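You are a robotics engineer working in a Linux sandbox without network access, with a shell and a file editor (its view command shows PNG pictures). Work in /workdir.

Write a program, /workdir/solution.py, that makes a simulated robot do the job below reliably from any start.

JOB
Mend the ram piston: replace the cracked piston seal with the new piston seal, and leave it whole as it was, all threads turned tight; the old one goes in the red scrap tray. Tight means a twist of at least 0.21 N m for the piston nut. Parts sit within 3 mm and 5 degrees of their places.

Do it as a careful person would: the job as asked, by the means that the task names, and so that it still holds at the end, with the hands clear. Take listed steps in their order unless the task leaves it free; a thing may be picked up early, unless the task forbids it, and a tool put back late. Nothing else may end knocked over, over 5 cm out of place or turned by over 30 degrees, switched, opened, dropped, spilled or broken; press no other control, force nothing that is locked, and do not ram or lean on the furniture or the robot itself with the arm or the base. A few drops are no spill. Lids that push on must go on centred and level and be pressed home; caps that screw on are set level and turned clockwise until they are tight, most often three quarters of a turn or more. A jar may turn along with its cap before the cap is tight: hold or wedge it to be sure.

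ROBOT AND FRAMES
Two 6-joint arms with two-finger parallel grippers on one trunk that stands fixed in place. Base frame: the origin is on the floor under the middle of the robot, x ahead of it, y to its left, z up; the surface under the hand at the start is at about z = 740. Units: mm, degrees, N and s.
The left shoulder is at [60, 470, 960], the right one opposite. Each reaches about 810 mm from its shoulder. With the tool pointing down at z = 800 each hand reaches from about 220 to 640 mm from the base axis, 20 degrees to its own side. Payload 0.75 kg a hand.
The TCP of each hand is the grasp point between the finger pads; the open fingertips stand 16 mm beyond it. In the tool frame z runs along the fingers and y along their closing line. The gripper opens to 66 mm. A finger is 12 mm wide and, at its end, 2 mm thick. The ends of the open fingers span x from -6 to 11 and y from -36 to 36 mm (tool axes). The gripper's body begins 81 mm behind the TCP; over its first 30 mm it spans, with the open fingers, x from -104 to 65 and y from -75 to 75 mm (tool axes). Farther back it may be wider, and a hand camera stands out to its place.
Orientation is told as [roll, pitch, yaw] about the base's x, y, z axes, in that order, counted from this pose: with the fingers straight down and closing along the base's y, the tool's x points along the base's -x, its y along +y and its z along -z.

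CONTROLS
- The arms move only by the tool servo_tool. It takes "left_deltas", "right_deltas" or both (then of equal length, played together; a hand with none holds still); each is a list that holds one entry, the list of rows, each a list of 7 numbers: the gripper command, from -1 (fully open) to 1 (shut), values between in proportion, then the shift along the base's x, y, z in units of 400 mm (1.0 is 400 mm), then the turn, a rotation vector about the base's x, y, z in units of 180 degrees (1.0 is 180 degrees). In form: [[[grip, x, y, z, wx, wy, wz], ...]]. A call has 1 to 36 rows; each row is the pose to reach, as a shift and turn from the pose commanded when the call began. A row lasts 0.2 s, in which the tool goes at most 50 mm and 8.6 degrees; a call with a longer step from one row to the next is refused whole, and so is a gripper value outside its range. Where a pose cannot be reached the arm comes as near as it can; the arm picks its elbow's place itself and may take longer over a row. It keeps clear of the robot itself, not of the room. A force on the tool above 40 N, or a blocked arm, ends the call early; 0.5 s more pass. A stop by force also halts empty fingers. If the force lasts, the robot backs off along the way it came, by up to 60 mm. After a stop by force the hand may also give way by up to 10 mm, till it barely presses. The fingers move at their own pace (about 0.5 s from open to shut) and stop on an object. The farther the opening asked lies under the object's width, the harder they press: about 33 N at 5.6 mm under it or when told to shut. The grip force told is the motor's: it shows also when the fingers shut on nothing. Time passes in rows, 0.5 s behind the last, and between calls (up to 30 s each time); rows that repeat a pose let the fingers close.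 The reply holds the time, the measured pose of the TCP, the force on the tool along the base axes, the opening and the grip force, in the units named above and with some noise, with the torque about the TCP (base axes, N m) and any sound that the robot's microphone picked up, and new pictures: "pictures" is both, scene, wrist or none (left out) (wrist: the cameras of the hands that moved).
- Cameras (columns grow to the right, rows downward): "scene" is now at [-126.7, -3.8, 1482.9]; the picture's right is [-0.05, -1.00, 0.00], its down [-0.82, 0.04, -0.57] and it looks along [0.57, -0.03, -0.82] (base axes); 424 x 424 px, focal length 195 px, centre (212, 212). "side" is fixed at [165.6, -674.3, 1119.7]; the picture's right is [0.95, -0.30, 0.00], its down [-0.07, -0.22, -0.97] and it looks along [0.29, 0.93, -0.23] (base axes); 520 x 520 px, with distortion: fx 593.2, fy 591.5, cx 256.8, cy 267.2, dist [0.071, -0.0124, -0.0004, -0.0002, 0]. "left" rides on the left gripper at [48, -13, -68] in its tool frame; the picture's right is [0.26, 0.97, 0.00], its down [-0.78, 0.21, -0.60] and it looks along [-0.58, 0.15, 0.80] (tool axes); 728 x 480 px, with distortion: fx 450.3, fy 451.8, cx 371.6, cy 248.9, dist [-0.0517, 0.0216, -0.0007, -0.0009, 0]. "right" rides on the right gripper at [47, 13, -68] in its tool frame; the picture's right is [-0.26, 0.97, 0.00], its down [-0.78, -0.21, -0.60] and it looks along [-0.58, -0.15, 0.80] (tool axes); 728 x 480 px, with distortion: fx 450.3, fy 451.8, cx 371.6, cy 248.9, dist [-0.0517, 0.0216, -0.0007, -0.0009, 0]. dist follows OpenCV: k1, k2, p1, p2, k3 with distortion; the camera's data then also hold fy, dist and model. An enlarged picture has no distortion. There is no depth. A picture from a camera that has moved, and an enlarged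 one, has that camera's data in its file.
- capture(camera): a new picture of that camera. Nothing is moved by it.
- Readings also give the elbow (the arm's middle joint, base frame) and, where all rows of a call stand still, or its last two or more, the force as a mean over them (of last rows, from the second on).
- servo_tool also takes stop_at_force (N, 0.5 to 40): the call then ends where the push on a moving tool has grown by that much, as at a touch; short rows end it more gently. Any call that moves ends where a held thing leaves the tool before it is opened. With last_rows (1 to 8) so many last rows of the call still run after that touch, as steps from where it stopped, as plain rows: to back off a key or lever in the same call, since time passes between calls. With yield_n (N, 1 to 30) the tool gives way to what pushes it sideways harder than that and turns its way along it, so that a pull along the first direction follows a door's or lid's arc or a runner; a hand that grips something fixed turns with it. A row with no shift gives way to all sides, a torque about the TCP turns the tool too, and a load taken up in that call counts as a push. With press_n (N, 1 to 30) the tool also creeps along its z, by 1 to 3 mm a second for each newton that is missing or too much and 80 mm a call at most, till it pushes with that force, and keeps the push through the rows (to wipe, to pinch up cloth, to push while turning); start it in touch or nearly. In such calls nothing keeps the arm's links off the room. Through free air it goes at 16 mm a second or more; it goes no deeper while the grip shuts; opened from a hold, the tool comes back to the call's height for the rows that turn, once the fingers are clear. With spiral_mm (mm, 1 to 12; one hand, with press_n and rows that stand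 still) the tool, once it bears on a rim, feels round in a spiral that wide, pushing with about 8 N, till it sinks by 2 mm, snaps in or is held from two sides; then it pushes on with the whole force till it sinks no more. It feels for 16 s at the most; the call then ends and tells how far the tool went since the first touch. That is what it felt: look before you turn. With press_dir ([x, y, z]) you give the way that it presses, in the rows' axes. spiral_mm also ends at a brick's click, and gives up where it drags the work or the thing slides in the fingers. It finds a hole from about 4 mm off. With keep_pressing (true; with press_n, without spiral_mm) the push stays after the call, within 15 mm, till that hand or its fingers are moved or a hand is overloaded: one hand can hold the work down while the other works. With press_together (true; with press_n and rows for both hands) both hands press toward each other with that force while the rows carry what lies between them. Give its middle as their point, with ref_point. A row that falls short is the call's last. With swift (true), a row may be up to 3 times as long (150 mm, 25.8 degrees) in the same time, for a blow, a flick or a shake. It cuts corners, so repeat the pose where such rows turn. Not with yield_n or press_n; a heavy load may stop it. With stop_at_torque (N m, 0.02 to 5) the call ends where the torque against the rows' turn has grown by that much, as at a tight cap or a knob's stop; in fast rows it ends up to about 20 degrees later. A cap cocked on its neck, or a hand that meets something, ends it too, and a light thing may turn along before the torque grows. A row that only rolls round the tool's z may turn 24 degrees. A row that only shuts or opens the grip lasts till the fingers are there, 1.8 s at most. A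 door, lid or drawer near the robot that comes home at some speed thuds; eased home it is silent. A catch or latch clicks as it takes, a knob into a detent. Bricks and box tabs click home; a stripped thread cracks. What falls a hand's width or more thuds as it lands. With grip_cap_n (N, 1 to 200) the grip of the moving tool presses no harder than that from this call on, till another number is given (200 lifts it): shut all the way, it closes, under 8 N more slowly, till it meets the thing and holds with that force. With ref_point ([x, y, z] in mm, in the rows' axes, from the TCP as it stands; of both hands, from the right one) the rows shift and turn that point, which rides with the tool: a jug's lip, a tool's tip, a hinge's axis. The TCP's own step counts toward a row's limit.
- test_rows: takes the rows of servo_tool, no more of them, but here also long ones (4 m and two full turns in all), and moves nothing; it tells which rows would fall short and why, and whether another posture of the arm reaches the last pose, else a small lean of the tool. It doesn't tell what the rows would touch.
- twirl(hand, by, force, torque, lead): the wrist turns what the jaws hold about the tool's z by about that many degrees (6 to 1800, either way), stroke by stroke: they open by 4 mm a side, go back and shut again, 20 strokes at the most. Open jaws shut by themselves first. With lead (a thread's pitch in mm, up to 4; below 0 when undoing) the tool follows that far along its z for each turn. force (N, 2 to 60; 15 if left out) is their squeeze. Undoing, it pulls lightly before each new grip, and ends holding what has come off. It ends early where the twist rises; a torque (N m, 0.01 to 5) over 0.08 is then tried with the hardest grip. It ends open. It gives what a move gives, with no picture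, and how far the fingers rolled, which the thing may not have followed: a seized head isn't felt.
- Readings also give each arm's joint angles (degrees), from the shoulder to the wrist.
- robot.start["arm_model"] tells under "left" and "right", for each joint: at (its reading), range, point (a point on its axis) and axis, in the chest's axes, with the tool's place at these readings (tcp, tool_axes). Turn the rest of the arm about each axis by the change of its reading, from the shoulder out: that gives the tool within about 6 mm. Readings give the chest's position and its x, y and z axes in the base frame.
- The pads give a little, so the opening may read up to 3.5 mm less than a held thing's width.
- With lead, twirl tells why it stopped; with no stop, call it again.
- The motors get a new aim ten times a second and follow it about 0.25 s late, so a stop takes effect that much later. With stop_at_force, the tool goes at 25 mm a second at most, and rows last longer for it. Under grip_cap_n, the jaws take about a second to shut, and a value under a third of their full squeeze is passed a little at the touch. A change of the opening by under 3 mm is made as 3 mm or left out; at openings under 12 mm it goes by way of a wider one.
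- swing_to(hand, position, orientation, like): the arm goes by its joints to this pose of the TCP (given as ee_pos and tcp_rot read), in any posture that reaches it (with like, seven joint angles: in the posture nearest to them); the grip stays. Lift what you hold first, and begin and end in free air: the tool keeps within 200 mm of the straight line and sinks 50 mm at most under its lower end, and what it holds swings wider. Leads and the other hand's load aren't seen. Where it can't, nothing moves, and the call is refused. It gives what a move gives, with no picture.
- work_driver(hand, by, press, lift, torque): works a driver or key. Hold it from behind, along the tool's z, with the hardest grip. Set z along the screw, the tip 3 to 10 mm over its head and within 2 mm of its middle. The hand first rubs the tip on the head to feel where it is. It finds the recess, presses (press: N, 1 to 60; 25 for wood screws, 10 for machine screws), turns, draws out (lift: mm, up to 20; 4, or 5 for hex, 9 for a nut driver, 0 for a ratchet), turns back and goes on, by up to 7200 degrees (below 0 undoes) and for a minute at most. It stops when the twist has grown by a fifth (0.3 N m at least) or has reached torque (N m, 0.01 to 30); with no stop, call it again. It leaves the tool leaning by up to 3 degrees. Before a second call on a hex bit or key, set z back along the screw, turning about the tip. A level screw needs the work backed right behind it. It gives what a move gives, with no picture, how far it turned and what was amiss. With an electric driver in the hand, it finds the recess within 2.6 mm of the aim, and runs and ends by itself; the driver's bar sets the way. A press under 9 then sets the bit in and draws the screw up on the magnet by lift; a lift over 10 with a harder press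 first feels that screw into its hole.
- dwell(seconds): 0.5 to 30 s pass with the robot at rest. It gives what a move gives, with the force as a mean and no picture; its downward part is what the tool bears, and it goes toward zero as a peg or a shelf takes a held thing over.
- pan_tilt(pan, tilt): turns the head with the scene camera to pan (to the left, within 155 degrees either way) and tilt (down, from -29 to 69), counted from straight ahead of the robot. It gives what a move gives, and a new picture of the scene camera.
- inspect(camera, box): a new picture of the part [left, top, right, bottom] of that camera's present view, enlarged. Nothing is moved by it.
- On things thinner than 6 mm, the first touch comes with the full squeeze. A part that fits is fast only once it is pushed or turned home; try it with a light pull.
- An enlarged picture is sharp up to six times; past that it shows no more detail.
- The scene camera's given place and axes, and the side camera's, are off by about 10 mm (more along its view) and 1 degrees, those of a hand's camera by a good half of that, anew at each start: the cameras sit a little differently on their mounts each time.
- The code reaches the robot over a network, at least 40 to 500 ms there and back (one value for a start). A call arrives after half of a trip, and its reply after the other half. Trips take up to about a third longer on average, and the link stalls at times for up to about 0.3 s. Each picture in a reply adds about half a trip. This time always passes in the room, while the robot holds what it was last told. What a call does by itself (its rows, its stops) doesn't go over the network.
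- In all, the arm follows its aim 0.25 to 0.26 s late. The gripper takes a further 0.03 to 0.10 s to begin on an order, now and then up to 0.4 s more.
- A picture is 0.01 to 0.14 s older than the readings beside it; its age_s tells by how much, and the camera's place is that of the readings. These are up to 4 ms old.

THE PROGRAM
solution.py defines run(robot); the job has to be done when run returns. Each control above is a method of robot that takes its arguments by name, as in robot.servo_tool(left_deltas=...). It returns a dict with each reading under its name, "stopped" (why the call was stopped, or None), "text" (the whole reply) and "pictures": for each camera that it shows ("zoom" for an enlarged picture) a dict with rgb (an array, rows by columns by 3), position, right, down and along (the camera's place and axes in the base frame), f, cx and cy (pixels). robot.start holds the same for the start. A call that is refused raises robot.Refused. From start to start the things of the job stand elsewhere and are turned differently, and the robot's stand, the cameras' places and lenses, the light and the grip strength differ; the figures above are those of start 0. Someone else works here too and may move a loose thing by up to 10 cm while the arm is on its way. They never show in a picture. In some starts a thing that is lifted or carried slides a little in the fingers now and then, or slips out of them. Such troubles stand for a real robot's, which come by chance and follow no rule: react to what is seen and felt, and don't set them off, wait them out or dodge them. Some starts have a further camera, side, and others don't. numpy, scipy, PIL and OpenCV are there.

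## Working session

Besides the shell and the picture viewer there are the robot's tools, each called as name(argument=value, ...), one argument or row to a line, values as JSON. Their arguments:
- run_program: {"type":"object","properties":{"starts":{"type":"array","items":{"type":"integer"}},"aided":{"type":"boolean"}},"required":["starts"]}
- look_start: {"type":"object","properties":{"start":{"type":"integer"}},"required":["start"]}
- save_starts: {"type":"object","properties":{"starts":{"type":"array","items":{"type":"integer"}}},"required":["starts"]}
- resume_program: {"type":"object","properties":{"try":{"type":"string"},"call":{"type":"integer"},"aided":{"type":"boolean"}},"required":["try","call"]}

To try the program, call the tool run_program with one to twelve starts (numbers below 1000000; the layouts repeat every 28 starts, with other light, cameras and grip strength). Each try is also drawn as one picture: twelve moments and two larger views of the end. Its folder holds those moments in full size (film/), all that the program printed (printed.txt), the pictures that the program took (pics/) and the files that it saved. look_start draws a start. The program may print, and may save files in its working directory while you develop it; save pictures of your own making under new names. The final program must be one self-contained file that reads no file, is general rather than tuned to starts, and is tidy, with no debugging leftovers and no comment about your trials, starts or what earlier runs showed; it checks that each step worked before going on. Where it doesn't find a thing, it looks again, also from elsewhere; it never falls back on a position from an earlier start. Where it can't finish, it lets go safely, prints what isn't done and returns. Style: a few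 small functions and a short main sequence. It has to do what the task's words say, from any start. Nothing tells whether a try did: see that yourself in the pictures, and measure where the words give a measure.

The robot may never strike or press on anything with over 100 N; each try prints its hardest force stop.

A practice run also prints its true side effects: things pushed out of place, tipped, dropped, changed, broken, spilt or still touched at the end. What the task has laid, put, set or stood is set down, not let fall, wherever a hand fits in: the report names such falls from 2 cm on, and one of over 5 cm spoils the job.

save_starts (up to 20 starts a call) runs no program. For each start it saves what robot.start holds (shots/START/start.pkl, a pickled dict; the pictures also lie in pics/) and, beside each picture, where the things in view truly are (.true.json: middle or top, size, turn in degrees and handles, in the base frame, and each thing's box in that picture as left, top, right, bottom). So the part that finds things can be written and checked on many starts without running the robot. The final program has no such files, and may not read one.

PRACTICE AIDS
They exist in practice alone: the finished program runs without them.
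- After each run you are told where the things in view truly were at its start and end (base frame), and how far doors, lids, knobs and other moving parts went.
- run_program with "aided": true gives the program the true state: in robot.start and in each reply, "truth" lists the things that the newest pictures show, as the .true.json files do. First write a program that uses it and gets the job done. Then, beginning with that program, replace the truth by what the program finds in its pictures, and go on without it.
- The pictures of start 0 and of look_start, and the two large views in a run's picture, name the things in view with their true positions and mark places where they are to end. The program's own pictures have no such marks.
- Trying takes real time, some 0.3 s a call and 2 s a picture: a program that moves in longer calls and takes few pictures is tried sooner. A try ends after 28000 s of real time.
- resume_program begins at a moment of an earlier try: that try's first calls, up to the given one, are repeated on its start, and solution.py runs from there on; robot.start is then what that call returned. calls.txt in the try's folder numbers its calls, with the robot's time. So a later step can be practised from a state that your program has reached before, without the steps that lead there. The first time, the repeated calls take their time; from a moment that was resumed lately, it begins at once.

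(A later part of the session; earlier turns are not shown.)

```bash
cd /workdir && cat src/d_hand.py
```

```text
# ---------------------------------------------------------------- the arms

PAD_MIDDLE = 3.5


def block(*spans):
    return grid(*(np.linspace(low, high, int((high - low) / 18) + 2) for low, high in spans))


# Points on the gripper's body, in the tool frame: rail, motor, bracket and camera.
GRIPPER = np.vstack([block((-35, 30), (-75, 75), (-107, -68)), block((-30, 30), (-30, 30), (-230, -100)),
                     block((-104, -30), (-25, 25), (-170, -108)), block((42, 74), (-30, 30), (-110, -62))])


def finger(side, width, lengths):
    """Points on the edges of one finger, at these lengths from its tip."""
    return np.array([[x + dx * up, side * (width / 2 + y + dy * up), 16 - up] for up in lengths
                     for x, y, dx, dy in ((8.8, 0, 0.21, 0.1), (8.8, 2.5, 0.21, 0.41), (-0.9, 0, -0.36, 0.1))])


def finger_edges(width):
    """The outline of both fingers as their camera sees it: points, tangents and outward directions."""
    up, across = np.linspace(2, 50, 24)[:, None], np.linspace(0.15, 0.85, 8)[:, None]
    near, far = np.array([0.211, 0.41, -1]), np.array([-0.358, 0.099, -1])
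    lines = [([8.76, 2.44, 16] + 0.7 * up * near, near, [1, 1, 0]), ([-0.91, 0, 16] + up * far, far, [-1, -1, 0]),
             ([-0.91, 0, 16] + across * [9.67, 0, 0], [1, 0, 0], [0, -1, 1])]
    one = np.vstack([np.c_[p + [0, width / 2, 0], np.tile(np.r_[t, o], (len(p), 1))] for p, t, o in lines])
    return np.r_[one, one * np.tile([1, -1, 1], 3)]


def grasp(yaw, lean, tip):
    """The tool's pose from the foot of a ring, with the fingertips on its diameter and that far above its foot.

    The fingers lean out of the vertical and point toward the heading yaw.
    """
    slope = frame(turn([0, -lean, 0]) @ DOWN)
    return spin(yaw) @ shift(z=tip + 5.3 * np.sin(np.radians(lean))) @ slope @ shift(-PAD_MIDDLE, 0, -16)


class Hand(Thing):
    """One arm. Its pose is that of the TCP, with the tilt error of the readings taken out."""

    JOINTS = [0, 1, 3, 4, 5, 6]
    DEAD_BAND = np.array([0.16, 0.58, 0.18, 0.0, 0.02, 0.03])
    COMPLIANCE = np.array([0.29, 0.3, 0.2, 0.8, 0.5, 2.0])

    def __init__(self, robot, readings, side):
        super().__init__(side)
        self.robot, self.readings = robot, readings
        model, chest = robot.start['arm_model'][side], np.array(robot.start['chest position'])
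        self.zero, self.limits = np.array(model['at'])[self.JOINTS], np.array(model['range'])[self.JOINTS]
        self.points, self.axes = np.array(model['point'])[self.JOINTS] + chest, unit(np.array(model['axis'])[self.JOINTS])
        self.tool = frame(turn(turn_of(np.array(model['tool_axes']).T)), model['tcp'] + chest)
        self.error, self.grip = np.eye(3), -1.0
        self.command = self.joints(frame(DOWN, self.value('ee_pos')))
        self.sag = self.command - self.angles()
        self.mount = inv(self.read_pose()) @ View(robot.start['pictures'][side]).pose

    def value(self, name):
        return self.readings[f'{self.name}_{name}']

    def angles(self):
        return np.array(self.value('joint angles'))[self.JOINTS]

    def read_pose(self):
        R = Rotation.from_euler('xyz', self.value('tcp_rot'), degrees=True).as_matrix()
        return frame(R @ DOWN, self.value('ee_pos'))

    def bearing(self, pose):
        return heading(pose[:3, 3] - self.points[1])

    def error_at(self, pose):
        """The rotation from the read to the true orientation; it turns along with the arm's plane."""
        plane = turn([0, 0, self.bearing(pose)])
        return plane @ self.error @ plane.T

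    @property
    def pose(self):
        T = self.read_pose()
        return frame(self.error_at(T) @ T[:3, :3], T[:3, 3])

    def level(self, seen):
        """Corrects the tilt error by the seen pose of an upright thing, and returns that thing's true pose."""
        before, across = self.pose, np.cross(seen[:3, 2], [0, 0, 1])
        plane = turn([0, 0, self.bearing(before)])
        self.error = plane.T @ turn(unit(across) * tilt_of(seen)) @ plane @ self.error
        return self.pose @ inv(before) @ seen

    def forward(self, q):
        """The pose that these joint angles read as, and its Jacobian."""
        T, axes = np.eye(4), []
        for R, axis, point in zip(turn(self.axes * (q - self.zero)[:, None]), self.axes, self.points):
            axes.append((T[:3, :3] @ axis, put(T, point)))
            T = T @ frame(R, point - R @ point)
        T = T @ self.tool
        axis, point = np.array(axes).transpose(1, 0, 2)
        return T, np.c_[np.radians(np.cross(axis, T[:3, 3] - point)), axis].T

    def joints(self, target, q=None):
        q = self.angles() if q is None else q
        for _ in range(30):
            T, jacobian = self.forward(q)
            miss = difference(T, target)
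            if np.abs(miss).max() < 0.005:
                break
            step = np.linalg.lstsq(jacobian, miss, rcond=1e-4)[0]
            q = q + step / max(1, np.abs(step).max() / 10)
        return q

    def reaches(self, target):
        q, margin = self.joints(target), np.array([5, 2, 12, 5, 5, 5])
        inside = (q > self.limits[:, 0] + margin) & (q < self.limits[:, 1] - margin)
        return inside.all() and norm(difference(self.forward(q)[0], target)) < 0.1

    def headroom(self, pose):
        """How far above a pose the arm still reaches."""
        return next((rise for rise in range(300, 0, -20) if self.reaches(shift(z=rise) @ pose)), 0)

    def hull(self, width=66):
        """Points on the gripper and on what it holds, in the tool frame."""
        fingers = [finger(side, width, (0, 10, 20, 35, 50, 65)) for side in (1, -1)]
        return np.vstack([GRIPPER, *fingers, *(put(part.place, corners(part.shape())[::4]) for part in self.load)])

    def play(self, steps, **options):
        """Plays rows that are given as changes of the commanded joint angles."""
        start = self.forward(self.command)[0]
        rows = [[self.grip, *difference(start, self.forward(self.command + step)[0]) / np.repeat([400, 180], 3)]
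                for step in steps]
        reply = self.robot.servo_tool(**{f'{self.name}_deltas': [np.array(rows).tolist()]}, **options)
        self.readings.update(reply)
        stop = reply['stopped'] or ('the pose is out of reach' if 'out of reach' in reply['text'] else '')
        self.command = self.angles() + self.sag if stop or 'press_n' in options else self.command + steps[-1]
        if 'left the tool' in stop or (stop and not {'press_n', 'stop_at_torque'} & set(options)):
            raise Mishap(stop)
        return reply

    def wait(self, rows=1, **options):
        return self.play([np.zeros(6)] * rows, **options)

    def move(self, target, pace=36, extra=0.0):
        """A straight move. Each joint is led by its dead band on the way and is relaxed at the end."""
        start, end = self.read_pose(), frame(self.error_at(target).T @ target[:3, :3], target[:3, 3])
        way = difference(start, end)
        n = int(np.clip(np.ceil(max(norm(way[:3]) / pace, norm(way[3:]) / 6)), 1, 33))
        path = [self.joints(start)]
        for share in np.arange(1, n + 1) / n:
            path.append(self.joints(between(start, end, share), path[-1]))
        path = np.array(path) - path[0]
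        path[:, 3:5] *= np.where(np.abs(path[:, 3:5]).max(0) < 0.4, 0.6, 1)
        path[1:] += extra
        led = path[1:] + self.DEAD_BAND * np.clip(np.diff(path, axis=0) * n ** 0.5 / 0.06, -1, 1)
        self.play([*led, led[-1], led[-1], path[-1]])

    def settle(self, target, tolerance=0.7, pace=12):
        """Moves in free air until the readings are within the tolerance of the target."""
        for _ in range(8):
            miss = difference(self.pose, target)
            if max(norm(miss[:2]), abs(miss[2]) * 0.7, norm(miss[3:])) < tolerance:
                break
            self.move(target, pace)
        self.sag = self.command - self.angles()

    def push(self, rise, limit, step=12, rock=0):
        """Moves up or down by rise, in steps, against a force up to the limit. Returns the way that is left.

        Where a step falls short, the command is reshaped so that the soft joints make a vertical force of it,
        and the last joint rocks by that many degrees to free a ring that has cocked.
        """
        goal, idle, way, short = self.pose[2, 3] + rise, self.value('ft_force')[2], np.sign(rise), 0.0
        for _ in range(int(abs(rise) / step + limit)):
            left, spare = way * (goal - self.pose[2, 3]), limit - way * (idle - self.value('ft_force')[2])
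            if left < 0.5 or spare < 0:
                break
            jacobian = self.forward(self.angles())[1]
            forcing, moving = self.COMPLIANCE * jacobian[2], np.linalg.solve(jacobian, np.eye(6)[2])
            target = shift(z=way * min(step, left + 1, max(spare / 1.5, 2))) @ self.pose
            self.move(target, max(2, step / 3), short * (forcing / (jacobian[2] @ forcing) - moving))
            if rock and way * (target[2, 3] - self.pose[2, 3]) > 1.5 and way * (goal - self.pose[2, 3]) > 5:
                self.play(np.outer([1, 1, -1, -1, 0], [0, 0, 0, 0, 0, rock]))
            short = target[2, 3] - self.pose[2, 3]
        return way * (goal - self.pose[2, 3])

    def relax(self):
        """Takes back what the command lies beyond a touch."""
        self.play(np.outer([0.5, 1, 1], self.angles() + self.sag - self.command))

    def roll_room(self, way):
        """How far the last joint can still turn counter-clockwise (way 1) or clockwise, as seen from above."""
        return self.limits[5, 1] - 4 - way * np.sign(self.forward(self.command)[1][5, 5]) * self.command[5]

    def roll(self, angle, pace=18, **options):
        """Turns the last joint alone, counter-clockwise as seen from above. Tells whether it was stopped."""
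        calls = int(abs(angle) / 172) + 1
        n, change = int(abs(angle) / calls / pace) + 1, angle / calls * np.sign(self.forward(self.command)[1][5, 5])
        rows = np.outer(np.arange(1, n + 1) / n, [0, 0, 0, 0, 0, change])
        return any(self.play(rows, **options)['stopped'] for _ in range(calls))

    def unwind(self):
        self.roll((self.roll_room(1) - self.roll_room(-1)) / 2)

    def jaws(self, width):
        grip = float(np.clip(1 - width / 33, -1, 1))
        if grip != self.grip:
            self.grip = grip
            self.wait(3)

    def look(self):
        view = View(self.wait(pictures='wrist')['pictures'][self.name], self.pose @ self.mount)
        for side in (1, -1):
            view.cover(put(self.pose, finger(side, self.value('width'), (0, 20, 40, 55))))
        return view

    def find_mount(self):
        """Finds the camera's true place on the gripper from the fingers in its pictures."""
        sights = []
        for width in (46, 66):
            self.jaws(width)
            view, edges = self.look(), finger_edges(self.value('width'))
            view.pose, view.free[:] = np.eye(4), 1
            sights.append((view, lambda eye, edges=edges: edges[:, :6]))
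        tool, shifts = inv(self.mount), grid(range(-14, 15), range(-14, 15), range(-18, 19, 2))
        shade = cv2.GaussianBlur(view.tones[..., 0].clip(3.9, 4.7), (0, 0), 1)
        outer, inner = (view.sample(shade, view.project(put(tool, edges[:, :3] + k * edges[:, 6:]) + shifts[:, None]))
                        for k in (0.8, -0.8))
        best = shifts[((outer - inner) * (outer * inner > 0)).sum(1).argmax()]
        quality, tool = fit(sights, tool, [6, 6, 6, 0.5, 0.5, 0.5], shift(*best) @ tool)
        if quality > 0.5:
            self.mount = inv(tool)
        return quality > 0.5
```

```bash
cd /workdir && cat src/e_bench.py
```

```text
# ---------------------------------------------------------------- finding things and getting about

class Bench:
    """The table with the things of the job, as far as they are known, and the two hands."""

    def __init__(self, robot):
        readings = dict(robot.start)
        self.robot, self.left, self.right = robot, Hand(robot, readings, 'left'), Hand(robot, readings, 'right')
        self.table, self.ram, self.tray, self.piston = Thing('table'), make_ram(), make_tray(), make_piston()
        self.old_seal = ring('cracked seal', GREY, 25.5, 12, HUB_BORE, 113.5)
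        self.new_seal = ring('new seal', BLUE, 25.5, 12, HUB_BORE, 113.5)
        self.nut = ring('piston nut', BRASS, 17.2, 14, ROD_BORE, 168, sides=6)
        self.stack = [ring('back-up ring', WHITE, 24.5, 7, HUB_BORE, 125.5),
                      ring('guide ring', ORANGE, 25, 10, HUB_BORE, 132.5),
                      ring('end plate', STEEL, 24, 12, ROD_BORE, 142.5),
                      ring('thrust washer', BLACK, 18, 8, ROD_BORE, 154.5), self.nut]
        for part in [self.piston, *self.stack]:
            part.put_on(self.ram, shift(z=NUT_HOME if part is self.nut else part.seat))
        self.old_seal.put_on(self.piston, shift(z=self.old_seal.seat))
        self.head, self.head_error, self.floor = None, np.eye(4), TABLE_HEIGHT

    def on_mat(self, point):
        return shift(point[0], point[1], self.floor)

    def overview(self):
        """An enlarged picture of the mat from the head."""
        self.head = self.head or View(self.robot.pan_tilt(pan=15, tilt=52)['pictures']['scene'])
        pixels = self.head.pixels(MAT_POINTS).clip(0, self.head.size - 1)
        box = [int(v) for v in (*pixels.min(0), *pixels.max(0))]
        view = View(self.robot.inspect(camera='scene', box=box)['pictures']['zoom'])
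        view.pose = self.head_error @ view.pose
        return view

    def views(self):
        """Pictures of the mat: from the head, and from the left hand at one place after another."""
        yield self.overview()
        for x, y in ((420, 250), (400, 480), (400, 60), (300, 300), (500, 380)):
            self.travel(self.left, frame(DOWN, (x, y, TABLE_HEIGHT + 260)))
            yield self.overview()
            yield self.left.look()

    def find(self, thing):
        """Searches the whole mat for a thing."""
        places = MAT_POINTS + [0, 0, self.floor - TABLE_HEIGHT]
        for other in self.table.load:
            if other is not thing:
                places = places[norm(places[:, :2] - other.pose[:2, 3], axis=1) > 40]
        for view in self.views():
            place, score = view.search(thing.marks, places)
            if score > 0.4:
                return thing.put_on(self.table, shift(*place))
        raise Unfinished(f'the {thing.name} was not found')

    def recognise(self, view, thing):
        """Measures a thing in a close view. Returns its pose, or None if it is not there."""
        base, guesses = thing.base, [thing.pose]
        if base is self.table:
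            near = put(shift(*thing.pose[:3, 3]), grid(range(-44, 45, 2), range(-44, 45, 2), [0]))
            place, score = view.search(thing.marks, near)
            guesses = [frame(thing.pose[:3, :3], place)] * int(score > 0.25)
        elif base in (self.ram, self.piston):
            lowest = NUT_HOME if thing is self.nut else thing.seat - base.seat
            top = base.solids[-1][2]
            guesses += [base.pose @ shift(z=z) for z in np.arange(lowest, top + 3, 4)]
        else:
            guesses += [thing.pose @ shift(x, 0, z) for x, _, z in grid((0, -4, 4), [0], (0, -4, 4))[1:]]
        turns = {4: range(0, 180, 15), 6: (0, 20, 40)}.get(len(thing.solids[0][0]), [0])
        guesses = [guess @ spin(angle) for guess in guesses for angle in turns]
        if not guesses:
            return None
        quality, pose = best_fit(view, thing, guesses, [8, 8, 6, 2.5, 2.5, 8])
        if base in (self.ram, self.piston) and (inv(base.pose) @ pose)[2, 3] < lowest - 3:
            return None
        return pose if quality > 0.5 else None

    def room(self, hull, pose):
        solids = self.table.shape()
        return gap(put(pose, hull), solids) if solids else np.inf

    def travel(self, hand, target):
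        """Moves up as far as the way over the things on the table needs, across, and down to the target."""
        start, hull = hand.pose, hand.hull(hand.value('width'))
        lowest = min(put(frame(T[:3, :3]), hull)[:, 2].min() for T in (start, target))
        limits = [(T, hand.headroom(T)) for T in (start, target)]
        for z in self.floor - lowest + np.arange(25, 240, 12):
            ends = [shift(z=np.clip(z - T[2, 3], 0, most)) @ T for T, most in limits]
            if all(self.room(hull, between(*ends, share)) > 12 for share in np.linspace(0, 1, 20)):
                break
        if ends[0][2, 3] > start[2, 3] + 3:
            hand.move(ends[0], 20)
        hand.move(ends[1])
        hand.settle(target, 3, 20)

    def choose_grip(self, hand, thing, pose, tip, leans=(0, 12, 24, 34), width=66):
        """The most natural hand pose at a thing that the arm reaches with room to spare."""
        yaws = np.arange(-90, 91, 15.0)
        if thing is self.nut:
            yaws = (heading(pose[:3, 0]) + 30) % 60 - 30 + np.arange(-60, 61, 60)
        back = max(self.ram.pose[0, 3] + 95, pose[0, 3] + 35)
        solids, hull = self.table.shape(without=thing), hand.hull(width)[:len(GRIPPER) + 36]
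        options = []
        for yaw, lean in grid(yaws, leans):
            grip = shift(*pose[:3, 3]) @ grasp(yaw, lean, tip)
            points = put(grip, hull)
            room = min(gap(points, solids), (back + (points[:, 2] - self.floor) / 2 - points[:, 0]).min())
            options.append((abs(yaw) / 30 + lean / 8 + max(0, 14 - room) * 1.5, len(options), grip))
        for _, _, grip in sorted(options):
            if hand.reaches(grip) and hand.reaches(shift(z=50) @ grip):
                return grip
        raise Unfinished(f'the {thing.name} is out of reach')

    def grip_at(self, hand, part):
        if part.base is self.table:
            return self.choose_grip(hand, part, part.pose, part.tip)
        yaw = (heading(part.pose[:3, 0]) + 30) % 60 - 30 if part is self.nut else 0
        return shift(*part.pose[:3, 3]) @ grasp(yaw, 0, part.tip)

    def locate(self, hand, part):
        """Brings the open hand over a part and measures it from there; it is searched for if it has gone."""
        for _ in range(6):
            expected = part.pose
            self.travel(hand, shift(z=35) @ self.grip_at(hand, part))
            pose = self.recognise(hand.look(), part)
            if pose is None:
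                self.withdraw(hand)
                self.find(part)
                continue
            if part.base is self.ram and part is not self.nut and abs(pose[2, 3] - self.ram.pose[2, 3] - part.seat) < 2.5:
                pose[2, 3] = self.ram.pose[2, 3] + part.seat
            part.put_on(part.base, upright(pose))
            if norm(difference(expected, pose)[:3]) < 15:
                return
        raise Unfinished(f'the {part.name} could not be made out')

    def withdraw(self, hand):
        """Takes a hand to where it is clear of the work and hides nothing from the head."""
        self.travel(hand, frame(DOWN, (400, 330 if hand is self.left else -270, TABLE_HEIGHT + 280)))

    def free_place(self, hand, wish, places, footprint):
        """The place nearest to the wish where the mat is bare under the footprint and the hand has room."""
        view, solids = self.overview(), self.table.shape()
        bare = view.sample(view.likeness(MAT), view.pixels(places[:, None] + footprint)) > 0.2
        cost = norm(places[:, :2] - wish[:2], axis=1) + 3000 * (1 - bare.mean(1))
        for thing in self.table.load:
            cost += 20 * (80 - norm(places[:, :2] - thing.pose[:2, 3], axis=1)).clip(0)
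        for place in places[cost.argsort()]:
            grip = self.on_mat(place) @ grasp(0, 0, 2)
            if gap(put(grip, hand.hull()[:len(GRIPPER) + 36]), solids) > 16 and hand.reaches(shift(z=200) @ grip):
                return self.on_mat(place)
        raise Unfinished('there is no free place on the mat')
```

```bash
cd /workdir && cat src/f_job.py
```

```text
# ---------------------------------------------------------------- handling parts

def holds(hand, part):
    return hand.grip > 0.9 and abs(hand.value('width') - part.width + 0.5) < 3


def close_on(hand, part):
    hand.jaws(0)
    if not holds(hand, part):
        raise Mishap('the jaws missed it')
    part.put_on(hand, part.pose)


def let_go(hand, part, base, width=66):
    hand.relax()
    part.put_on(base, upright(part.pose))
    hand.jaws(width)


def held_at(part, pose):
    """The hand's pose, facing ahead, that has the held part upright at the place of pose."""
    grip = inv(part.place)
    return shift(*pose[:3, 3]) @ spin(90 - heading(grip[:3, 1])) @ grip


def take(bench, hand, part):
    """Picks a part up from the mat, or draws it off the rod."""
    bench.locate(hand, part)
    on_rod = part.base is bench.ram
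    if on_rod and part is bench.nut:
        unscrew(bench, hand, part)
    else:
        hand.settle(bench.grip_at(hand, part), 1.0)
        close_on(hand, part)
    rise = ROD_TOP + 10 - part.height_over(bench.ram) if on_rod else 20
    if hand.push(rise, 25, step=24, rock=5 * on_rod) > 5 or not holds(hand, part):
        raise Mishap('it did not come up')


def recover(bench, hand, part):
    """After a mishap: keeps a part that is held in free air, else lets go and notes where it has most likely got to."""
    if part.base is not hand:
        return hand.jaws(66)
    post = next((post for post in (bench.piston, bench.ram) if post is not part and post.base is bench.table
                 and norm(post.pose[:2, 3] - part.pose[:2, 3]) < 15), None)
    if holds(hand, part):
        hand.relax()
        if post is None or part.height_over(post) > post.solids[-1][2]:
            return
        hand.push(part.seat - post.seat - part.height_over(post), 8, rock=5)
    let_go(hand, part, post or bench.table)
    part.put_on(part.base, post.pose @ shift(z=part.seat - post.seat) if post else bench.on_mat(part.pose[:3, 3]))


def persist(bench, hand, part, step):
    """Does a step with a part, beginning again after each mishap."""
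    for attempt in range(8):
        try:
            if attempt:
                recover(bench, hand, part)
            return step(bench, hand, part)
        except Mishap as mishap:
            print(f'{part.name}: {mishap}; trying again')
    raise Unfinished(f'the {part.name} could not be moved')


def bring(bench, part, deliver):
    """Takes a part with the left hand and delivers it."""
    def step(bench, hand, part):
        if part.base is not hand:
            take(bench, hand, part)
        deliver(bench, hand, part)

    persist(bench, bench.left, part, step)


def held_over(part, place, height):
    """The hand's pose that has the held part this high over a place and within 28 degrees of level."""
    grip = between(frame(DOWN), held_at(part, np.eye(4)), 1 - 28 / max(28, tilt_of(part.place)))
    points = put(grip @ part.place, corners(part.solids))
    return shift(*(place[:3, 3] - [*points[:, :2].mean(0), points[:, 2].min() - height])) @ grip


def set_down(bench, hand, part, place):
    bench.travel(hand, held_over(part, place, 14))
    hand.push(-30, 7, step=14)
    let_go(hand, part, bench.table)
    part.put_on(bench.table, bench.on_mat(part.pose[:3, 3]) @ spin(heading(part.pose[:3, 0])))


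def lay_aside(bench, hand, part):
    """Lays a part on the mat near the ram, leaving room for the work with both hands."""
    places = grid(range(290, 501, 10), range(-280, 571, 10), [bench.floor])
    footprint = grid(range(-24, 41, 8), range(-56, 57, 8), [0])
    set_down(bench, hand, part, bench.free_place(hand, bench.ram.pose[:3, 3], places[~in_the_way(places)], footprint))


def clear_hand(bench, hand):
    """Sets down what the hand still holds, and takes it away from the work."""
    for part in list(hand.load):
        recover(bench, hand, part)
    for part in list(hand.load):
        lay_aside(bench, hand, part)
    hand.jaws(66)
    bench.withdraw(hand)


# ---------------------------------------------------------------- the nut

def grip_nut(bench, hand, nut, way):
    """Takes the nut on the rod by the flats that leave most room to turn it counter-clockwise (way 1) or clockwise."""
    hand.jaws(50)
    room, askew = hand.roll_room(-way), heading(nut.pose[:3, 0]) - heading(hand.pose[:3, 0])
    hand.roll(-way * (room - (room + way * askew) % 60))
    yaw = heading(nut.pose[:3, 0]) + 60 * round((heading(-hand.pose[:3, 0]) - heading(nut.pose[:3, 0])) / 60)
    centre = shift(*bench.ram.pose[:2, 3], nut.pose[2, 3])
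    nut.put_on(bench.ram, centre @ spin(yaw))
    hand.settle(centre @ grasp(yaw, 0, nut.tip) @ shift(PAD_MIDDLE), 1.0)
    close_on(hand, nut)


def unscrew(bench, hand, nut):
    """Turns the nut, stroke by stroke, till a light pull lifts it."""
    for _ in range(12):
        grip_nut(bench, hand, nut, 1)
        hand.roll(hand.roll_room(1) - 6)
        if hand.push(10, 8) < 5:
            return
        let_go(hand, nut, bench.ram, 50)
    raise Unfinished('the piston nut does not come off')


def turn_until(hand, torque, idle):
    """One clockwise stroke, in small steps where the twist rises. Tells whether the twist has reached the torque."""
    slow_steps, width = 0, hand.value('width')
    while hand.roll_room(-1) > 3:
        if slow_steps:
            slow_steps -= 1
            hand.roll(-3)
        elif hand.roll(-min(hand.roll_room(-1), 120), 10, stop_at_torque=0.2):
            slow_steps = 5
        twist_now = hand.value('torque')[2] - idle
        if twist_now > torque or (twist_now > 0.6 * torque and hand.value('width') > width + 0.9):
            return True
        if twist_now > 0.2:
            slow_steps = 3
    return False


def screw_on(bench, hand, nut):
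    """Sets the nut on the rod, turns it tight and checks that it has come down on the washer."""
    mount(bench, hand, nut)
    hand.roll(-20)
    idle = hand.value('torque')[2]
    for _ in range(10):
        grip_nut(bench, hand, nut, -1)
        hand.push(-4, 4)
        tight = turn_until(hand, NUT_TORQUE, idle)
        let_go(hand, nut, bench.ram, 50)
        if tight:
            break
    hand.jaws(66)
    hand.unwind()
    bench.locate(hand, nut)
    if not tight or nut.base is not bench.ram or nut.height_over(bench.ram) > NUT_HOME + 2.5:
        raise Mishap('it has not come down tight')


# ---------------------------------------------------------------- the cracked seal

STANDS = grid(range(300, 341, 10), range(-30, 61, 10))


def in_the_way(places):
    """Which places the two hands need when they work on the standing piston."""
    return (places[..., 0] < 430) & (places[..., 1] < 215)


def stand_between_hands(bench, hand, part):
    footprint = grid(range(-24, 41, 8), range(-128, 129, 8), [0])
    set_down(bench, hand, part, bench.free_place(hand, np.array([310, 20]), at_height(STANDS, bench.floor), footprint))


def sight_from_side(bench, hand, yaw):
    """Measures the standing piston from the side, where its orange ring gives the line of sight."""
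    piston, view = bench.piston, hand.look()
    across = put(shift(*piston.pose[:3, 3]) @ spin(yaw), grid([0], range(-50, 51), range(-36, 37)))
    place, _ = view.search([(ORANGE, put(spin(yaw), band(25, z, 75))) for z in (13.5, 20.5)], across)
    ray = unit(place + [0, 0, 17] - view.pose[:3, 3])
    guesses = [piston.pose] + [frame(piston.pose[:3, :3], place + depth * ray) for depth in (0, 10, -10, 20, -20, 30, -30)]
    quality, pose = best_fit(view, piston, guesses, [8, 8, 8, 4, 4, 4])
    if quality < 0.4:
        raise Mishap('the piston is not in sight')
    piston.put_on(bench.table, upright(hand.level(pose)))
    view.pose = hand.pose @ hand.mount
    return view


def reach_in(bench, hand, yaw, lean, part, tip, past):
    """Brings a leaning hand from the side to a part of the standing piston, looking at it on the way."""
    piston, seal = bench.piston, bench.old_seal

    def target(back):
        lift = part.height_over(piston) + back * 0.35
        return shift(*piston.pose[:3, 3]) @ spin(yaw) @ shift(past - back, 0, lift) @ grasp(0, lean, tip)

    bench.travel(hand, target(80))
    for back in (80, 30, 6):
        hand.settle(target(back), 1.2 + back / 20)
        view = sight_from_side(bench, hand, yaw)
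        if back == 30:
            pose = bench.recognise(view, seal)
            if pose is not None:
                seal.put_on(piston, piston.pose @ shift(z=max(pose[2, 3] - piston.pose[2, 3], seal.seat - piston.seat)))
    hand.settle(target(0), 1.0)


def back_out(hand):
    if tilt_of(hand.pose) > 30:
        hand.move(shift(*-70 * unit(hand.pose[:2, 2]), 30) @ hand.pose, 20)


def draw_seal(bench):
    """The left hand holds the piston down by its foot while the right one rocks the seal off the hub."""
    left, right, piston, seal = bench.left, bench.right, bench.piston, bench.old_seal
    stood, error = piston.pose, left.error
    try:
        reach_in(bench, left, -90, 45, piston, 3, 0)
        left.jaws(0)
        if abs(left.value('width') - 48.5) > 3:
            raise Mishap('the piston is not held')
        left.push(-10, 22, 5)
        piston.put_on(bench.table, stood)
        reach_in(bench, right, 90, 53, seal, 1, 2.5)
        close_on(right, seal)
        if right.push(piston.solids[-1][2] + 10 - seal.height_over(piston), 32, 5, rock=5) > 3 or not holds(right, seal):
            raise Mishap('it did not come off')
    except Mishap:
        recover(bench, right, seal)
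        raise
    finally:
        back_out(right)
        left.relax()
        left.jaws(66)
        back_out(left)
        left.error = error
        piston.put_on(bench.table, stood)
        bench.withdraw(left)
        right.move(frame(DOWN, right.pose[:3, 3]))


def look_into_tray(bench, hand):
    """Measures the tray from above; it is searched for if it has gone. Returns the view."""
    tray = bench.tray
    for _ in range(4):
        expected = tray.pose
        bench.travel(hand, shift(*tray.pose[:3, 3]) @ frame(DOWN, (-70, 0, 165)))
        view = hand.look()
        for part in hand.load:
            view.cover(put(part.pose, corners(part.solids)))
        pose = bench.recognise(view, tray)
        if pose is None:
            bench.withdraw(hand)
            bench.find(tray)
            continue
        tray.put_on(bench.table, upright(pose))
        if norm(difference(expected, tray.pose)[:3]) < 40:
            return view
    raise Unfinished('the scrap tray could not be made out')


def scrap(bench, hand, seal):
    """Gets the cracked seal from wherever it is into the tray."""
    piston, tray = bench.piston, bench.tray
    if seal.base is piston:
        bench.withdraw(hand)
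        if piston.base is bench.table:
            bench.locate(bench.left, piston)
        if piston.base is not bench.table or norm(STANDS - piston.pose[:2, 3], axis=1).min() > 20:
            bring(bench, piston, stand_between_hands)
        draw_seal(bench)
    elif seal.base is not hand:
        if lies_in_tray(bench, hand, seal):
            return
        take(bench, hand, seal)
    look_into_tray(bench, hand)
    hand.settle(held_over(seal, tray.pose, 45), 2, 20)
    if hand.push(-55, 8, 14) > 30:
        raise Mishap('it has not gone down into the tray')
    let_go(hand, seal, bench.table, 58)
    if not lies_in_tray(bench, hand, seal):
        raise Mishap('it is not in the tray')


def lies_in_tray(bench, hand, seal):
    view = look_into_tray(bench, hand)
    places = put(bench.tray.pose, grid(range(-40, 41, 2), range(-54, 55, 2), [4]))
    place, score = view.search([seal.marks[0], (RED, np.r_[circle(10, 0), circle(36, 0)])], places)
    if score > 0.4:
        seal.put_on(bench.tray, shift(*place))
    return score > 0.4


# ---------------------------------------------------------------- building the piston up

def take_aim(bench, hand, part):
    """Measures the held part and the ram under it in one picture. Tells whether the part sits straight in the hand."""
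    ram = bench.ram
    bench.travel(hand, held_at(part, ram.pose @ shift(z=ROD_TOP + 18)))
    view = hand.look()
    pose = bench.recognise(view, part)
    if pose is None:
        return False
    part.put_on(hand, pose)
    view.cover(put(pose, corners(part.shape())))
    quality, pose = best_fit(view, ram, [ram.pose], [6, 6, 4, 2, 2, 2])
    if quality > 0.5:
        ram.put_on(bench.table, upright(hand.level(pose)))
    return tilt_of(part.place) < 8


def thread(bench, hand, part):
    """Brings the held part's bore onto the rod or the hub, feeling for it if it bears on the rim."""
    ram, entry = bench.ram, ROD_TOP if part.bore == ROD_BORE else HUB_TOP
    hand.settle(held_at(part, ram.pose @ shift(z=entry + 4)))
    hand.push(-11, 12, 6, rock=5)
    if part.height_over(ram) > entry - 3:
        hand.relax()
        hand.wait(press_n=20, spiral_mm=4)
    if part.height_over(ram) > entry - 3:
        hand.move(shift(z=ROD_TOP + 15 - part.height_over(ram)) @ hand.pose, 12)
        raise Mishap('its bore has not found the way')


def press_home(bench, hand, seal):
    """Presses the seal down the hub with both fingertips on its face."""
    top = shift(*bench.ram.pose[:2, 3], seal.pose[2, 3] + 12)
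    hand.settle(top @ grasp(0, 0, 8), 1.0)
    hand.jaws(40)
    hand.push(seal.seat - 14 - seal.height_over(bench.ram), 30)
    hand.relax()
    hand.move(shift(z=12) @ hand.pose, 12)
    hand.jaws(66)


def mount(bench, hand, part):
    """Puts the held part on the rod, pushes it to its seat and checks that it sits there."""
    ram = bench.ram
    if tilt_of(part.place) > 8 or not take_aim(bench, hand, part):
        lay_aside(bench, hand, part)
        raise Mishap('it sat askew in the fingers')
    thread(bench, hand, part)
    hand.push(part.seat - 3 - part.height_over(ram), 22 if part is bench.new_seal else 12, rock=5)
    let_go(hand, part, ram)
    bench.locate(hand, part)
    for attempt in range(3 * (part is bench.new_seal)):
        if part.base is ram and (attempt == 0 or part.height_over(ram) > part.seat + 1.5):
            press_home(bench, hand, part)
            bench.locate(hand, part)
    if part.base is not ram or part.height_over(ram) > part.seat + 4.5:
        raise Mishap('it has not reached its seat')
    part.put_on(ram, ram.pose @ shift(z=part.seat) @ spin(heading(part.place[:3, 0])))


# ---------------------------------------------------------------- the job

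def survey(bench):
    """Finds the ram, the tray and the new seal, and sets the left hand's camera and tilt right on the ram."""
    left, ram = bench.left, bench.ram
    bench.withdraw(bench.right)
    bench.right.find_mount()
    bench.find(ram)
    from_head = ram.pose
    for step, (x, z) in enumerate(((-80, 260), (-50, 240), (-30, 225), (0, 215))):
        left.settle(shift(*ram.pose[:3, 3]) @ frame(DOWN, (x, 0, z)), 3, 36)
        if step == 0:
            left.find_mount()
        view = left.look()
        pose = bench.recognise(view, ram) if step == 0 else best_fit(view, ram, [ram.pose], [9, 9, 9, 4, 4, 4])[1]
        if pose is None:
            raise Unfinished('the ram could not be made out')
        ram.put_on(bench.table, upright(left.level(pose)))
    bench.floor = ram.pose[2, 3]
    bench.head_error = shift(*(ram.pose[:3, 3] - from_head[:3, 3]))
    for thing in (bench.tray, bench.new_seal):
        bench.find(thing)


def take_apart(bench):
    if in_the_way(bench.new_seal.pose[:3, 3]):
        bring(bench, bench.new_seal, lay_aside)
    for part in reversed(bench.stack):
        bring(bench, part, lay_aside)


def scrap_old_seal(bench):
    try:
        persist(bench, bench.right, bench.old_seal, scrap)
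    except Unfinished as trouble:
        if bench.old_seal.base is bench.piston:
            raise
        print(f'Not done: the cracked seal is not seen in the tray ({trouble}).')
    clear_hand(bench, bench.right)


def build_up(bench):
    for part in [bench.piston, bench.new_seal, *bench.stack[:-1]]:
        bring(bench, part, mount)


def tighten_nut(bench):
    bring(bench, bench.nut, screw_on)


def clear_hands(bench):
    for hand in (bench.right, bench.left):
        try:
            clear_hand(bench, hand)
        except (Mishap, Unfinished, bench.robot.Refused) as trouble:
            print(f'The {hand.name} hand is not clear: {trouble}')


def run(robot):
    bench = Bench(robot)
    steps = [survey, take_apart, scrap_old_seal, build_up, tighten_nut]
    try:
        while steps:
            steps[0](bench)
            steps.pop(0)
    except (Mishap, Unfinished, robot.Refused) as trouble:
        print(f'Stopped: {trouble}. Not done:', ', '.join(step.__name__.replace('_', ' ') for step in steps))
    clear_hands(bench)
```

```bash
cd /workdir && cat dev/dbg2.py dev/full.py dev/e30.py build.sh mk.sh off.py calls.py; cat runs/029_start26/printed.txt | head -120
```

```text
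import pickle as _pk, sys as _sys, time as _time
np.set_printoptions(precision=1, suppress=True, linewidth=200)
class Logged:
    def __init__(s, robot): s._r = robot; s.start = robot.start; s.Refused = robot.Refused; s.n = 0; s._f = open('log.pkl', 'wb'); _pk.dump(robot.start, s._f); s.last = robot.start; G['robot'] = s
    def __getattr__(s, name):
        def f(**k):
            o = getattr(s._r, name)(**k); s.n += 1; _pk.dump((name, k, o), s._f); s._f.flush(); s.last = o
            if 'truth' in o and o.get('pictures'): G['truth'] = o['truth']
            snd = [l for l in o['text'].split('\n') if 'sound' in l.lower() or 'heard' in l.lower()]
            if o['stopped'] or snd: print('   !! #%d' % s.n, o['stopped'], snd)
            return o
        return f
G = {'k': 0, 'depth': 0, 'verbose': False}
def N(): return '#%d' % G['robot'].n if 'robot' in G else ''
def P(T): return '%s %s' % (T[:3, 3], turn_of(T[:3, :3]))
def show(h, tag=''):
    T = h.pose
    print('   ', N(), h.name[0], tag, T[:3, 3], turn_of(T[:3, :3] @ DOWN), 'F', h.value('ft_force'), 'Tz', h.value('torque')[2], 'w', h.value('width'))
def extra(o):
    print('   ', [l for l in o['text'].split('\n') if not l.startswith(('left_', 'right_', 'chest', 'head', 'time_s', 'left joints', 'right joints'))])
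def truth(*names):
    print('      truth', [(t['name'][:9], t.get('centre'), t.get('tilt')) for t in G.get('truth', []) if any(n in t['name'] for n in names)])
def overlay(view, pose, edges, name):
    C = inv(view.pose) @ pose; E = edges(inv(C)[:3, 3]); uv = view.project(put(C, E[:, :3])); im = view.rgb.copy()
    for p in uv[view.sees(uv)]: cv2.circle(im, tuple((p * 16).astype(int)), 12, (255, 0, 255), -1, cv2.LINE_AA, 4)
    cv2.imwrite(name + '.jpg', im[..., ::-1], [cv2.IMWRITE_JPEG_QUALITY, 92])
_best_fit = best_fit
def best_fit(view, thing, guesses, spread):
    q, pose = _best_fit(view, thing, guesses, spread); G['k'] += 1
    print('   ', N(), 'fit', thing.name, 'on', thing.base.name, 'q %.2f' % q, P(pose), 'moved', difference(thing.pose, pose)[:3], 'tilt %.1f' % tilt_of(pose))
    if 'robot' in G:
        overlay(view, pose, thing.edges(), 'ov%03d_%s' % (G['robot'].n, thing.name.replace(' ', '_')))
        _pk.dump((G['robot'].n, view.pose, view.free > 0, thing.name, thing.base.name, thing.pose, pose, q), open('fits.pkl', 'ab'))
    return q, pose
_search = View.search
def _s(self, marks, places):
    p, sc = _search(self, marks, places); print('   ', N(), 'search', p, '%.2f' % sc); return p, sc
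View.search = _s
def _wrap_hand(name, always=True):
    f = getattr(Hand, name)
    def g(self, *a, **k):
        n0 = G['robot'].n if 'robot' in G else 0
        r = f(self, *a, **k)
        if 'robot' in G and G['robot'].n > n0 and (always or G['verbose']):
            tag = name + '(%d)' % (G['robot'].n - n0)
            if name == 'settle': tag += ' miss %s' % difference(self.pose, a[0])
            if name in ('push', 'roll', 'jaws'): tag += ' %.1f' % a[0]
            if name in ('push', 'find_mount'): tag += ' -> %.1f' % r
            show(self, tag)
        return r
    setattr(Hand, name, g)
for _n in ('settle', 'push', 'roll', 'jaws', 'find_mount'): _wrap_hand(_n)
for _n in ('move', 'relax'): _wrap_hand(_n, False)
def keep(name, bench):
    things = {}
    for k, t in list(vars(bench).items()) + [('stack%d' % i, t) for i, t in enumerate(bench.stack)]:
        if isinstance(t, Thing):
            things[t.name] = dict(base=t.base.name if t.base else None, place=t.place, **({a: getattr(t, a) for a in ('error', 'grip', 'command', 'sag', 'mount')} if isinstance(t, Hand) else {}))
    _pk.dump((things, bench.head_error, bench.floor, getattr(bench, 'extra', None), dict(bench.left.readings, pictures=None)), open('%s.pkl' % name, 'wb')); print('KEEP', name, N(), 't', bench.left.readings['time_s'])
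class _Start:
    def __init__(s, r, st): s._r = r; s.start = st
    def __getattr__(s, n): return getattr(s._r, n)
def thaw(robot, path, start):
    st = _pk.load(open('/workdir/shots/%d/start.pkl' % start, 'rb'))
    b = Bench(_Start(robot, st)); things, b.head_error, b.floor, b.extra, rd = _pk.load(open(path, 'rb'))
    b.left.readings.update(rd); b.left.readings.update({k: v for k, v in robot.start.items() if k != 'pictures'})
    by = {t.name: t for t in list(vars(b).values()) + b.stack if isinstance(t, Thing)}
    for t in by.values(): t.load = []
    for n, d in things.items():
        t = by[n]; t.base = by.get(d.pop('base')); vars(t).update(d)
        if t.base: t.base.load.append(t)
    return b

_run = run
def _trace(name):
    f = globals()[name]
    def g(bench, *a, **k):
        what = ' '.join(getattr(x, 'name', '') for x in a if isinstance(x, Thing) and not isinstance(x, Hand))
        print('>>', N(), 't %.0f' % bench.left.readings['time_s'], name, what)
        if name in ('bring', 'scrap_old_seal', 'draw_seal', 'mount', 'look_into_tray'):
            keep('k%04d' % G['robot'].n, bench)
        try: return f(bench, *a, **k)
        finally:
            if name in ('mount', 'take_aim', 'screw_on', 'lies_in_tray') and a: truth(a[-1].name.split()[-1])
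    g.__name__ = name
    globals()[name] = g
for _n in 'survey take_apart scrap_old_seal build_up tighten_nut clear_hands bring take recover lay_aside stand_between_hands unscrew screw_on draw_seal look_into_tray lies_in_tray take_aim thread press_home mount'.split(): _trace(_n)
def run(robot):
    t = _time.process_time(); _run(Logged(robot)); print('cpu', _time.process_time() - t)

def run(robot):
    robot = Logged(robot); b = Bench(robot); survey(b); h = b.left; ram = b.ram
    np.set_printoptions(precision=2, suppress=True, linewidth=200)
    h.settle(shift(*ram.pose[:3, 3]) @ frame(DOWN, (-8, 0, 225)), 1.5)
    edges = ram.edges(); last = {}
    def meas(tag):
        v = h.look(); q, pose = fit([(v, edges)], ram.pose, [6, 6, 4, 2, 2, 2])
        top = put(pose, [0, 0, 176]); now = dict(p=h.pose[:3, 3], q=h.angles(), top=top)
        if last: print('%-22s' % tag, 'dp', now['p'] - last['p'], 'dq', now['q'] - last['q'], 'nut seen', top - put(ram.pose, [0, 0, 176]), 'q %.2f' % q)
        last.update(now)
    meas('')
    for j, amounts in ((4, (0.3, 0.3, -0.3, -0.15, -0.15, 0.6, -0.6, 0.1, -0.1)), (3, (0.3, 0.3, -0.3, -0.15, -0.15, 0.6, -0.6, 0.1, -0.1)), (1, (0.3, 0.3, 0.3, 0.3, 0.3, 0.3, -0.6, -0.6, -0.6, -0.6, 0.6, 0.6, 0.6))):
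        for a in amounts:
            step = np.zeros(6); step[j] = a
            h.play([step, step]); meas('j%d %.2f' % (j, a))
    print(h.forward(h.angles())[1])
#!/bin/bash
# usage: build.sh [experiment]
if [ -n "$1" ]; then cat src/*.py dev/dbg2.py dev/$1.py > solution.py; else cat src/*.py > solution.py; fi
python3 -m py_compile solution.py && wc -l solution.py
#!/bin/bash
# usage: mk.sh run keepname start 'python body using b'
cat src/*.py dev/dbg2.py dev/full.py dev/res.py > solution.py
python3 - "$@" >> solution.py <<'P'
import sys
print("PATH, START = '/workdir/runs/%s/%s.pkl', %s" % tuple(sys.argv[1:4]))
print('def REST(b):\n' + '\n'.join('    ' + l for l in sys.argv[4].split('\n')))
P
python3 -m py_compile solution.py && wc -l solution.py
import glob, pickle, util
exec(''.join(open(f).read() for f in sorted(glob.glob('/workdir/src/*.py')))); exec(open('/workdir/dev/dbg2.py').read())
class Rb:
    start = {}
def records(run):
    f = open(run + '/fits.pkl', 'rb'); out = []
    try:
        while 1: out.append(pickle.load(f))
    except EOFError: return out
def view_of(log, rec):
    o = log[rec[0]][2]; pic = list(o['pictures'].values())[0]
    v = View(pic, rec[1]); v.free = rec[2].astype(np.float32); return v
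import sys; sys.path.insert(0,'/workdir'); import util, numpy as np
log=util.load('runs/'+sys.argv[1]); side=sys.argv[4] if len(sys.argv)>4 else 'left'
for i in range(int(sys.argv[2]),int(sys.argv[3])+1):
    n,k,o=log[i]
    if side+'_ee_pos' not in o: print(i,n); continue
    d=k.get(side+'_deltas'); last=np.round(np.array(d[0][-1][1:])*np.repeat([400,180],3),1).tolist() if d else ''
    print(i,'t%.0f'%o['time_s'],len(d[0]) if d else n,last,{a:b for a,b in k.items() if 'deltas' not in a} or '','->',o[side+'_ee_pos'],o[side+'_tcp_rot'],'F',o[side+'_ft_force'],'T',o[side+'_torque'],'w',o[side+'_width'],
      [l for l in o['text'].split('\n') if not l.startswith(('left_','right_','chest','head','time_s','left joints','right joints'))] or '')
    #2 r settle(1) miss [ 0.3  0.7  2.6  0.1 -0.3  0.1] [ 399.7 -270.7 1017.4] [-0.1  0.3 -0.1] F [0.0, 0.8, 0.0] Tz -0.04 w 66.0
    #3 r jaws(1) 46.0 [ 400.  -270.8 1017.6] [-0.1  0.2 -0.1] F [-1.1, -0.8, -1.9] Tz -0.08 w 46.0
    #5 r jaws(1) 66.0 [ 400.1 -271.  1017.9] [-0.2  0.1  0. ] F [-0.7, -1.2, -2.1] Tz 0.05 w 66.0
    #6 r find_mount(4) -> 1.0 [ 400.1 -271.  1018. ] [-0.2  0.1  0. ] F [-0.6, 0.5, -1.7] Tz 0.06 w 66.0
    #8 search [488. 116. 740.] 0.44
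    #9 l settle(1) miss [ 0.5 -0.3  2.2 -0.4 -0.4  0. ] [407.5 116.3 997.8] [ 0.4  0.4 -0. ] F [-2.7, 2.5, -1.2] Tz 0.03 w 66.0
    #10 l jaws(1) 46.0 [407.7 116.2 997.9] [ 0.3  0.3 -0. ] F [-2.6, 3.0, -1.5] Tz 0.01 w 46.0
    #12 l jaws(1) 66.0 [407.9 116.  998. ] [ 0.3  0.3 -0. ] F [-2.2, 1.1, -1.5] Tz -0.01 w 66.0
    #13 l find_mount(4) -> 1.0 [407.9 116.  998.1] [ 0.3  0.3 -0. ] F [-1.2, 0.4, -0.5] Tz 0.02 w 66.0
    #14 search [454. 128. 740.] 0.56
    #14 fit ram on table q 0.78 [451.  124.5 740.1] [-1.8  1.3  2.3] moved [-37.    8.5   0.1] tilt 2.2
    #15 l settle(1) miss [-0.9 -0.5  1.3 -0.   0.  -0.3] [407.7 133.1 980.3] [ 0.  -0.   0.3] F [4.3, -3.4, 1.2] Tz -0.02 w 66.0
    #16 fit ram on table q 0.78 [457.5 132.5 741.9] [0.  0.  2.6] moved [ 0.8 -0.1  0.4] tilt 0.1
    #17 l settle(1) miss [ 1.9 -0.8  0.8 -0.1 -0.2  0.1] [425.8 133.2 966.2] [ 0.1  0.2 -0.1] F [-0.8, 0.4, -0.8] Tz -0.01 w 66.0
    #18 fit ram on table q 0.72 [457.5 131.1 741.5] [-0.   0.   2.3] moved [-0.2 -1.2 -0.4] tilt 0.1
    #19 l settle(1) miss [ 0.2 -1.5 -0.3 -0.  -0.1 -0.2] [457.4 132.8 956.9] [0.  0.1 0.2] F [-3.2, 2.6, -0.9] Tz 0.07 w 66.0
    #20 fit ram on table q 0.79 [458.1 130.4 741.5] [ 0.  -0.1  1.9] moved [ 0.4 -0.8 -0. ] tilt 0.1
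    #21 search [ 456.  -160.   741.5] 0.67
    #22 search [524.    4.  741.5] 0.71
    #24 l settle(2) miss [-0.33  1.31  0.84  0.04 -0.03  0.08] [450.2 129.  965.7] [-0.04  0.03 -0.08] F [5.5, -4.2, 0.7] Tz -0.06 w 66.0
j4 0.30                dp [-1.6  1.1  0.4] dq [ 0.  -0.1  0.  -0.1  0.5  0. ] nut seen [-0.35  0.33  0.39] q 0.77
j4 0.30                dp [ 0.2 -0.2  0.2] dq [ 0.   0.   0.   0.  -0.1  0. ] nut seen [-0.42  0.28  0.67] q 0.80
j4 -0.30               dp [-0.1  0.1  0.1] dq [0.  0.  0.1 0.1 0.  0. ] nut seen [-0.29  0.36  0.2 ] q 0.77
j4 -0.15               dp [-0.1  0.3  0.2] dq [ 0.  -0.1 -0.1  0.   0.2  0. ] nut seen [-0.29  0.23  0.45] q 0.74
j4 -0.15               dp [0.4 0.  0.7] dq [ 0.   0.   0.   0.  -0.1  0. ] nut seen [-0.11  0.53  0.52] q 0.76
j4 0.60                dp [-0.8  0.4  0.2] dq [ 0.   0.   0.  -0.1  0.3  0. ] nut seen [-0.29  0.32  0.57] q 0.76
j4 -0.60               dp [ 0.5 -0.3  0.3] dq [ 0.   0.  -0.1  0.  -0.2  0. ] nut seen [-0.27  0.41  0.46] q 0.77
j4 0.10                dp [ 0.2 -0.1  0.4] dq [0. 0. 0. 0. 0. 0.] nut seen [-0.17  0.43  0.07] q 0.78
j4 -0.10               dp [ 0.2 -0.2  0.3] dq [ 0.   0.  -0.1  0.   0.   0. ] nut seen [-0.13  0.33  0.11] q 0.74
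j3 0.30                dp [-0.2 -0.7  0.3] dq [ 0.  -0.1  0.   0.2  0.   0. ] nut seen [-0.23  0.35  0.46] q 0.79
j3 0.30                dp [-0.2 -0.8  0.3] dq [ 0.   0.   0.   0.2 -0.1  0. ] nut seen [-0.23  0.38  0.19] q 0.75
j3 -0.30               dp [ 0.4 -0.3  0.2] dq [ 0.   0.   0.   0.  -0.2  0. ] nut seen [-0.35  0.24  0.57] q 0.78
j3 -0.15               dp [ 1.1  0.5 -0.1] dq [ 0.   0.   0.  -0.3 -0.2  0. ] nut seen [-0.56  0.35  0.61] q 0.78
j3 -0.15               dp [-0.1  0.1 -0.1] dq [0. 0. 0. 0. 0. 0.] nut seen [-0.57  0.37  0.54] q 0.77
j3 0.60                dp [-1.1 -0.8  0.4] dq [0.  0.  0.1 0.4 0.1 0. ] nut seen [-0.24  0.42  0.47] q 0.73
j3 -0.60               dp [ 1.   0.4 -1.8] dq [ 0.  -0.1  0.3 -0.3 -0.4  0. ] nut seen [-0.15  0.17  0.15] q 0.78
j3 0.10                dp [-0.1  0.2  0. ] dq [0. 0. 0. 0. 0. 0.] nut seen [-0.33  0.18  0.54] q 0.77
j3 -0.10               dp [0.  0.1 0. ] dq [0.  0.  0.1 0.  0.  0. ] nut seen [-0.19  0.16  0.39] q 0.78
j1 0.30                dp [-1.1  1.6  0.7] dq [ 0.   0.  -0.1 -0.1  0.5  0. ] nut seen [-0.33  0.55  0.07] q 0.74
j1 0.30                dp [ 1.5 -1.1  0.2] dq [ 0.   0.   0.   0.  -0.5  0. ] nut seen [-0.29  0.39  0.73] q 0.78
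j1 0.30                dp [-0.1 -0.1 -0.3] dq [0. 0. 0. 0. 0. 0.] nut seen [-0.28  0.32  0.64] q 0.79
j1 0.30                dp [-0.7  0.6 -1.7] dq [0.  0.1 0.  0.  0.3 0. ] nut seen [-0.31  0.23  0.31] q 0.80
j1 0.30                dp [ 0.1  0.1 -3.5] dq [ 0.   0.4  0.  -0.1  0.   0. ] nut seen [-0.14  0.31 -0.03] q 0.75
j1 0.30                dp [ 0.1 -0.1 -3. ] dq [ 0.   0.4  0.   0.  -0.1  0. ] nut seen [-0.34  0.24  0.5 ] q 0.77
j1 -0.60               dp [0.  0.1 0.1] dq [0.  0.  0.  0.  0.1 0. ] nut seen [-0.12  0.37  0.13] q 0.72
j1 -0.60               dp [ 0.7 -0.5  0.2] dq [ 0.  -0.1  0.   0.  -0.3  0. ] nut seen [ 0.08  0.48 -0.03] q 0.72
j1 -0.60               dp [-1.4  1.1  1.4] dq [ 0.  -0.1  0.   0.   0.5  0. ] nut seen [-0.18  0.53  0.33] q 0.75
j1 -0.60               dp [ 1.3 -0.8  7.3] dq [ 0.  -0.8  0.   0.  -0.4  0. ] nut seen [-0.06  0.29  0.54] q 0.77
j1 0.60                dp [-0.1  0.1  0.1] dq [0.  0.  0.  0.  0.1 0. ] nut seen [-0.04  0.32  0.7 ] q 0.78
j1 0.60                dp [-0.9  0.4 -0.3] dq [0.  0.  0.  0.  0.2 0. ] nut seen [-0.21  0.46  0.4 ] q 0.78
j1 0.60                dp [ 0.8 -1.2 -0.6] dq [ 0.   0.   0.1  0.1 -0.5  0. ] nut seen [-0.21  0.09  0.47] q 0.79
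[[-5.95  0.11 -2.78 -2.25 -2.66 -0.  ]
 [-6.8  -0.09  2.35 -2.66  2.25  0.  ]
 [-0.   -9.04 -5.28  0.14 -0.04 -0.  ]
 [ 0.    0.65  0.65 -0.76  0.65  0.02]
 [ 0.    0.76  0.76  0.65  0.76  0.04]
 [-1.    0.   -0.    0.03 -0.04  1.  ]]
```

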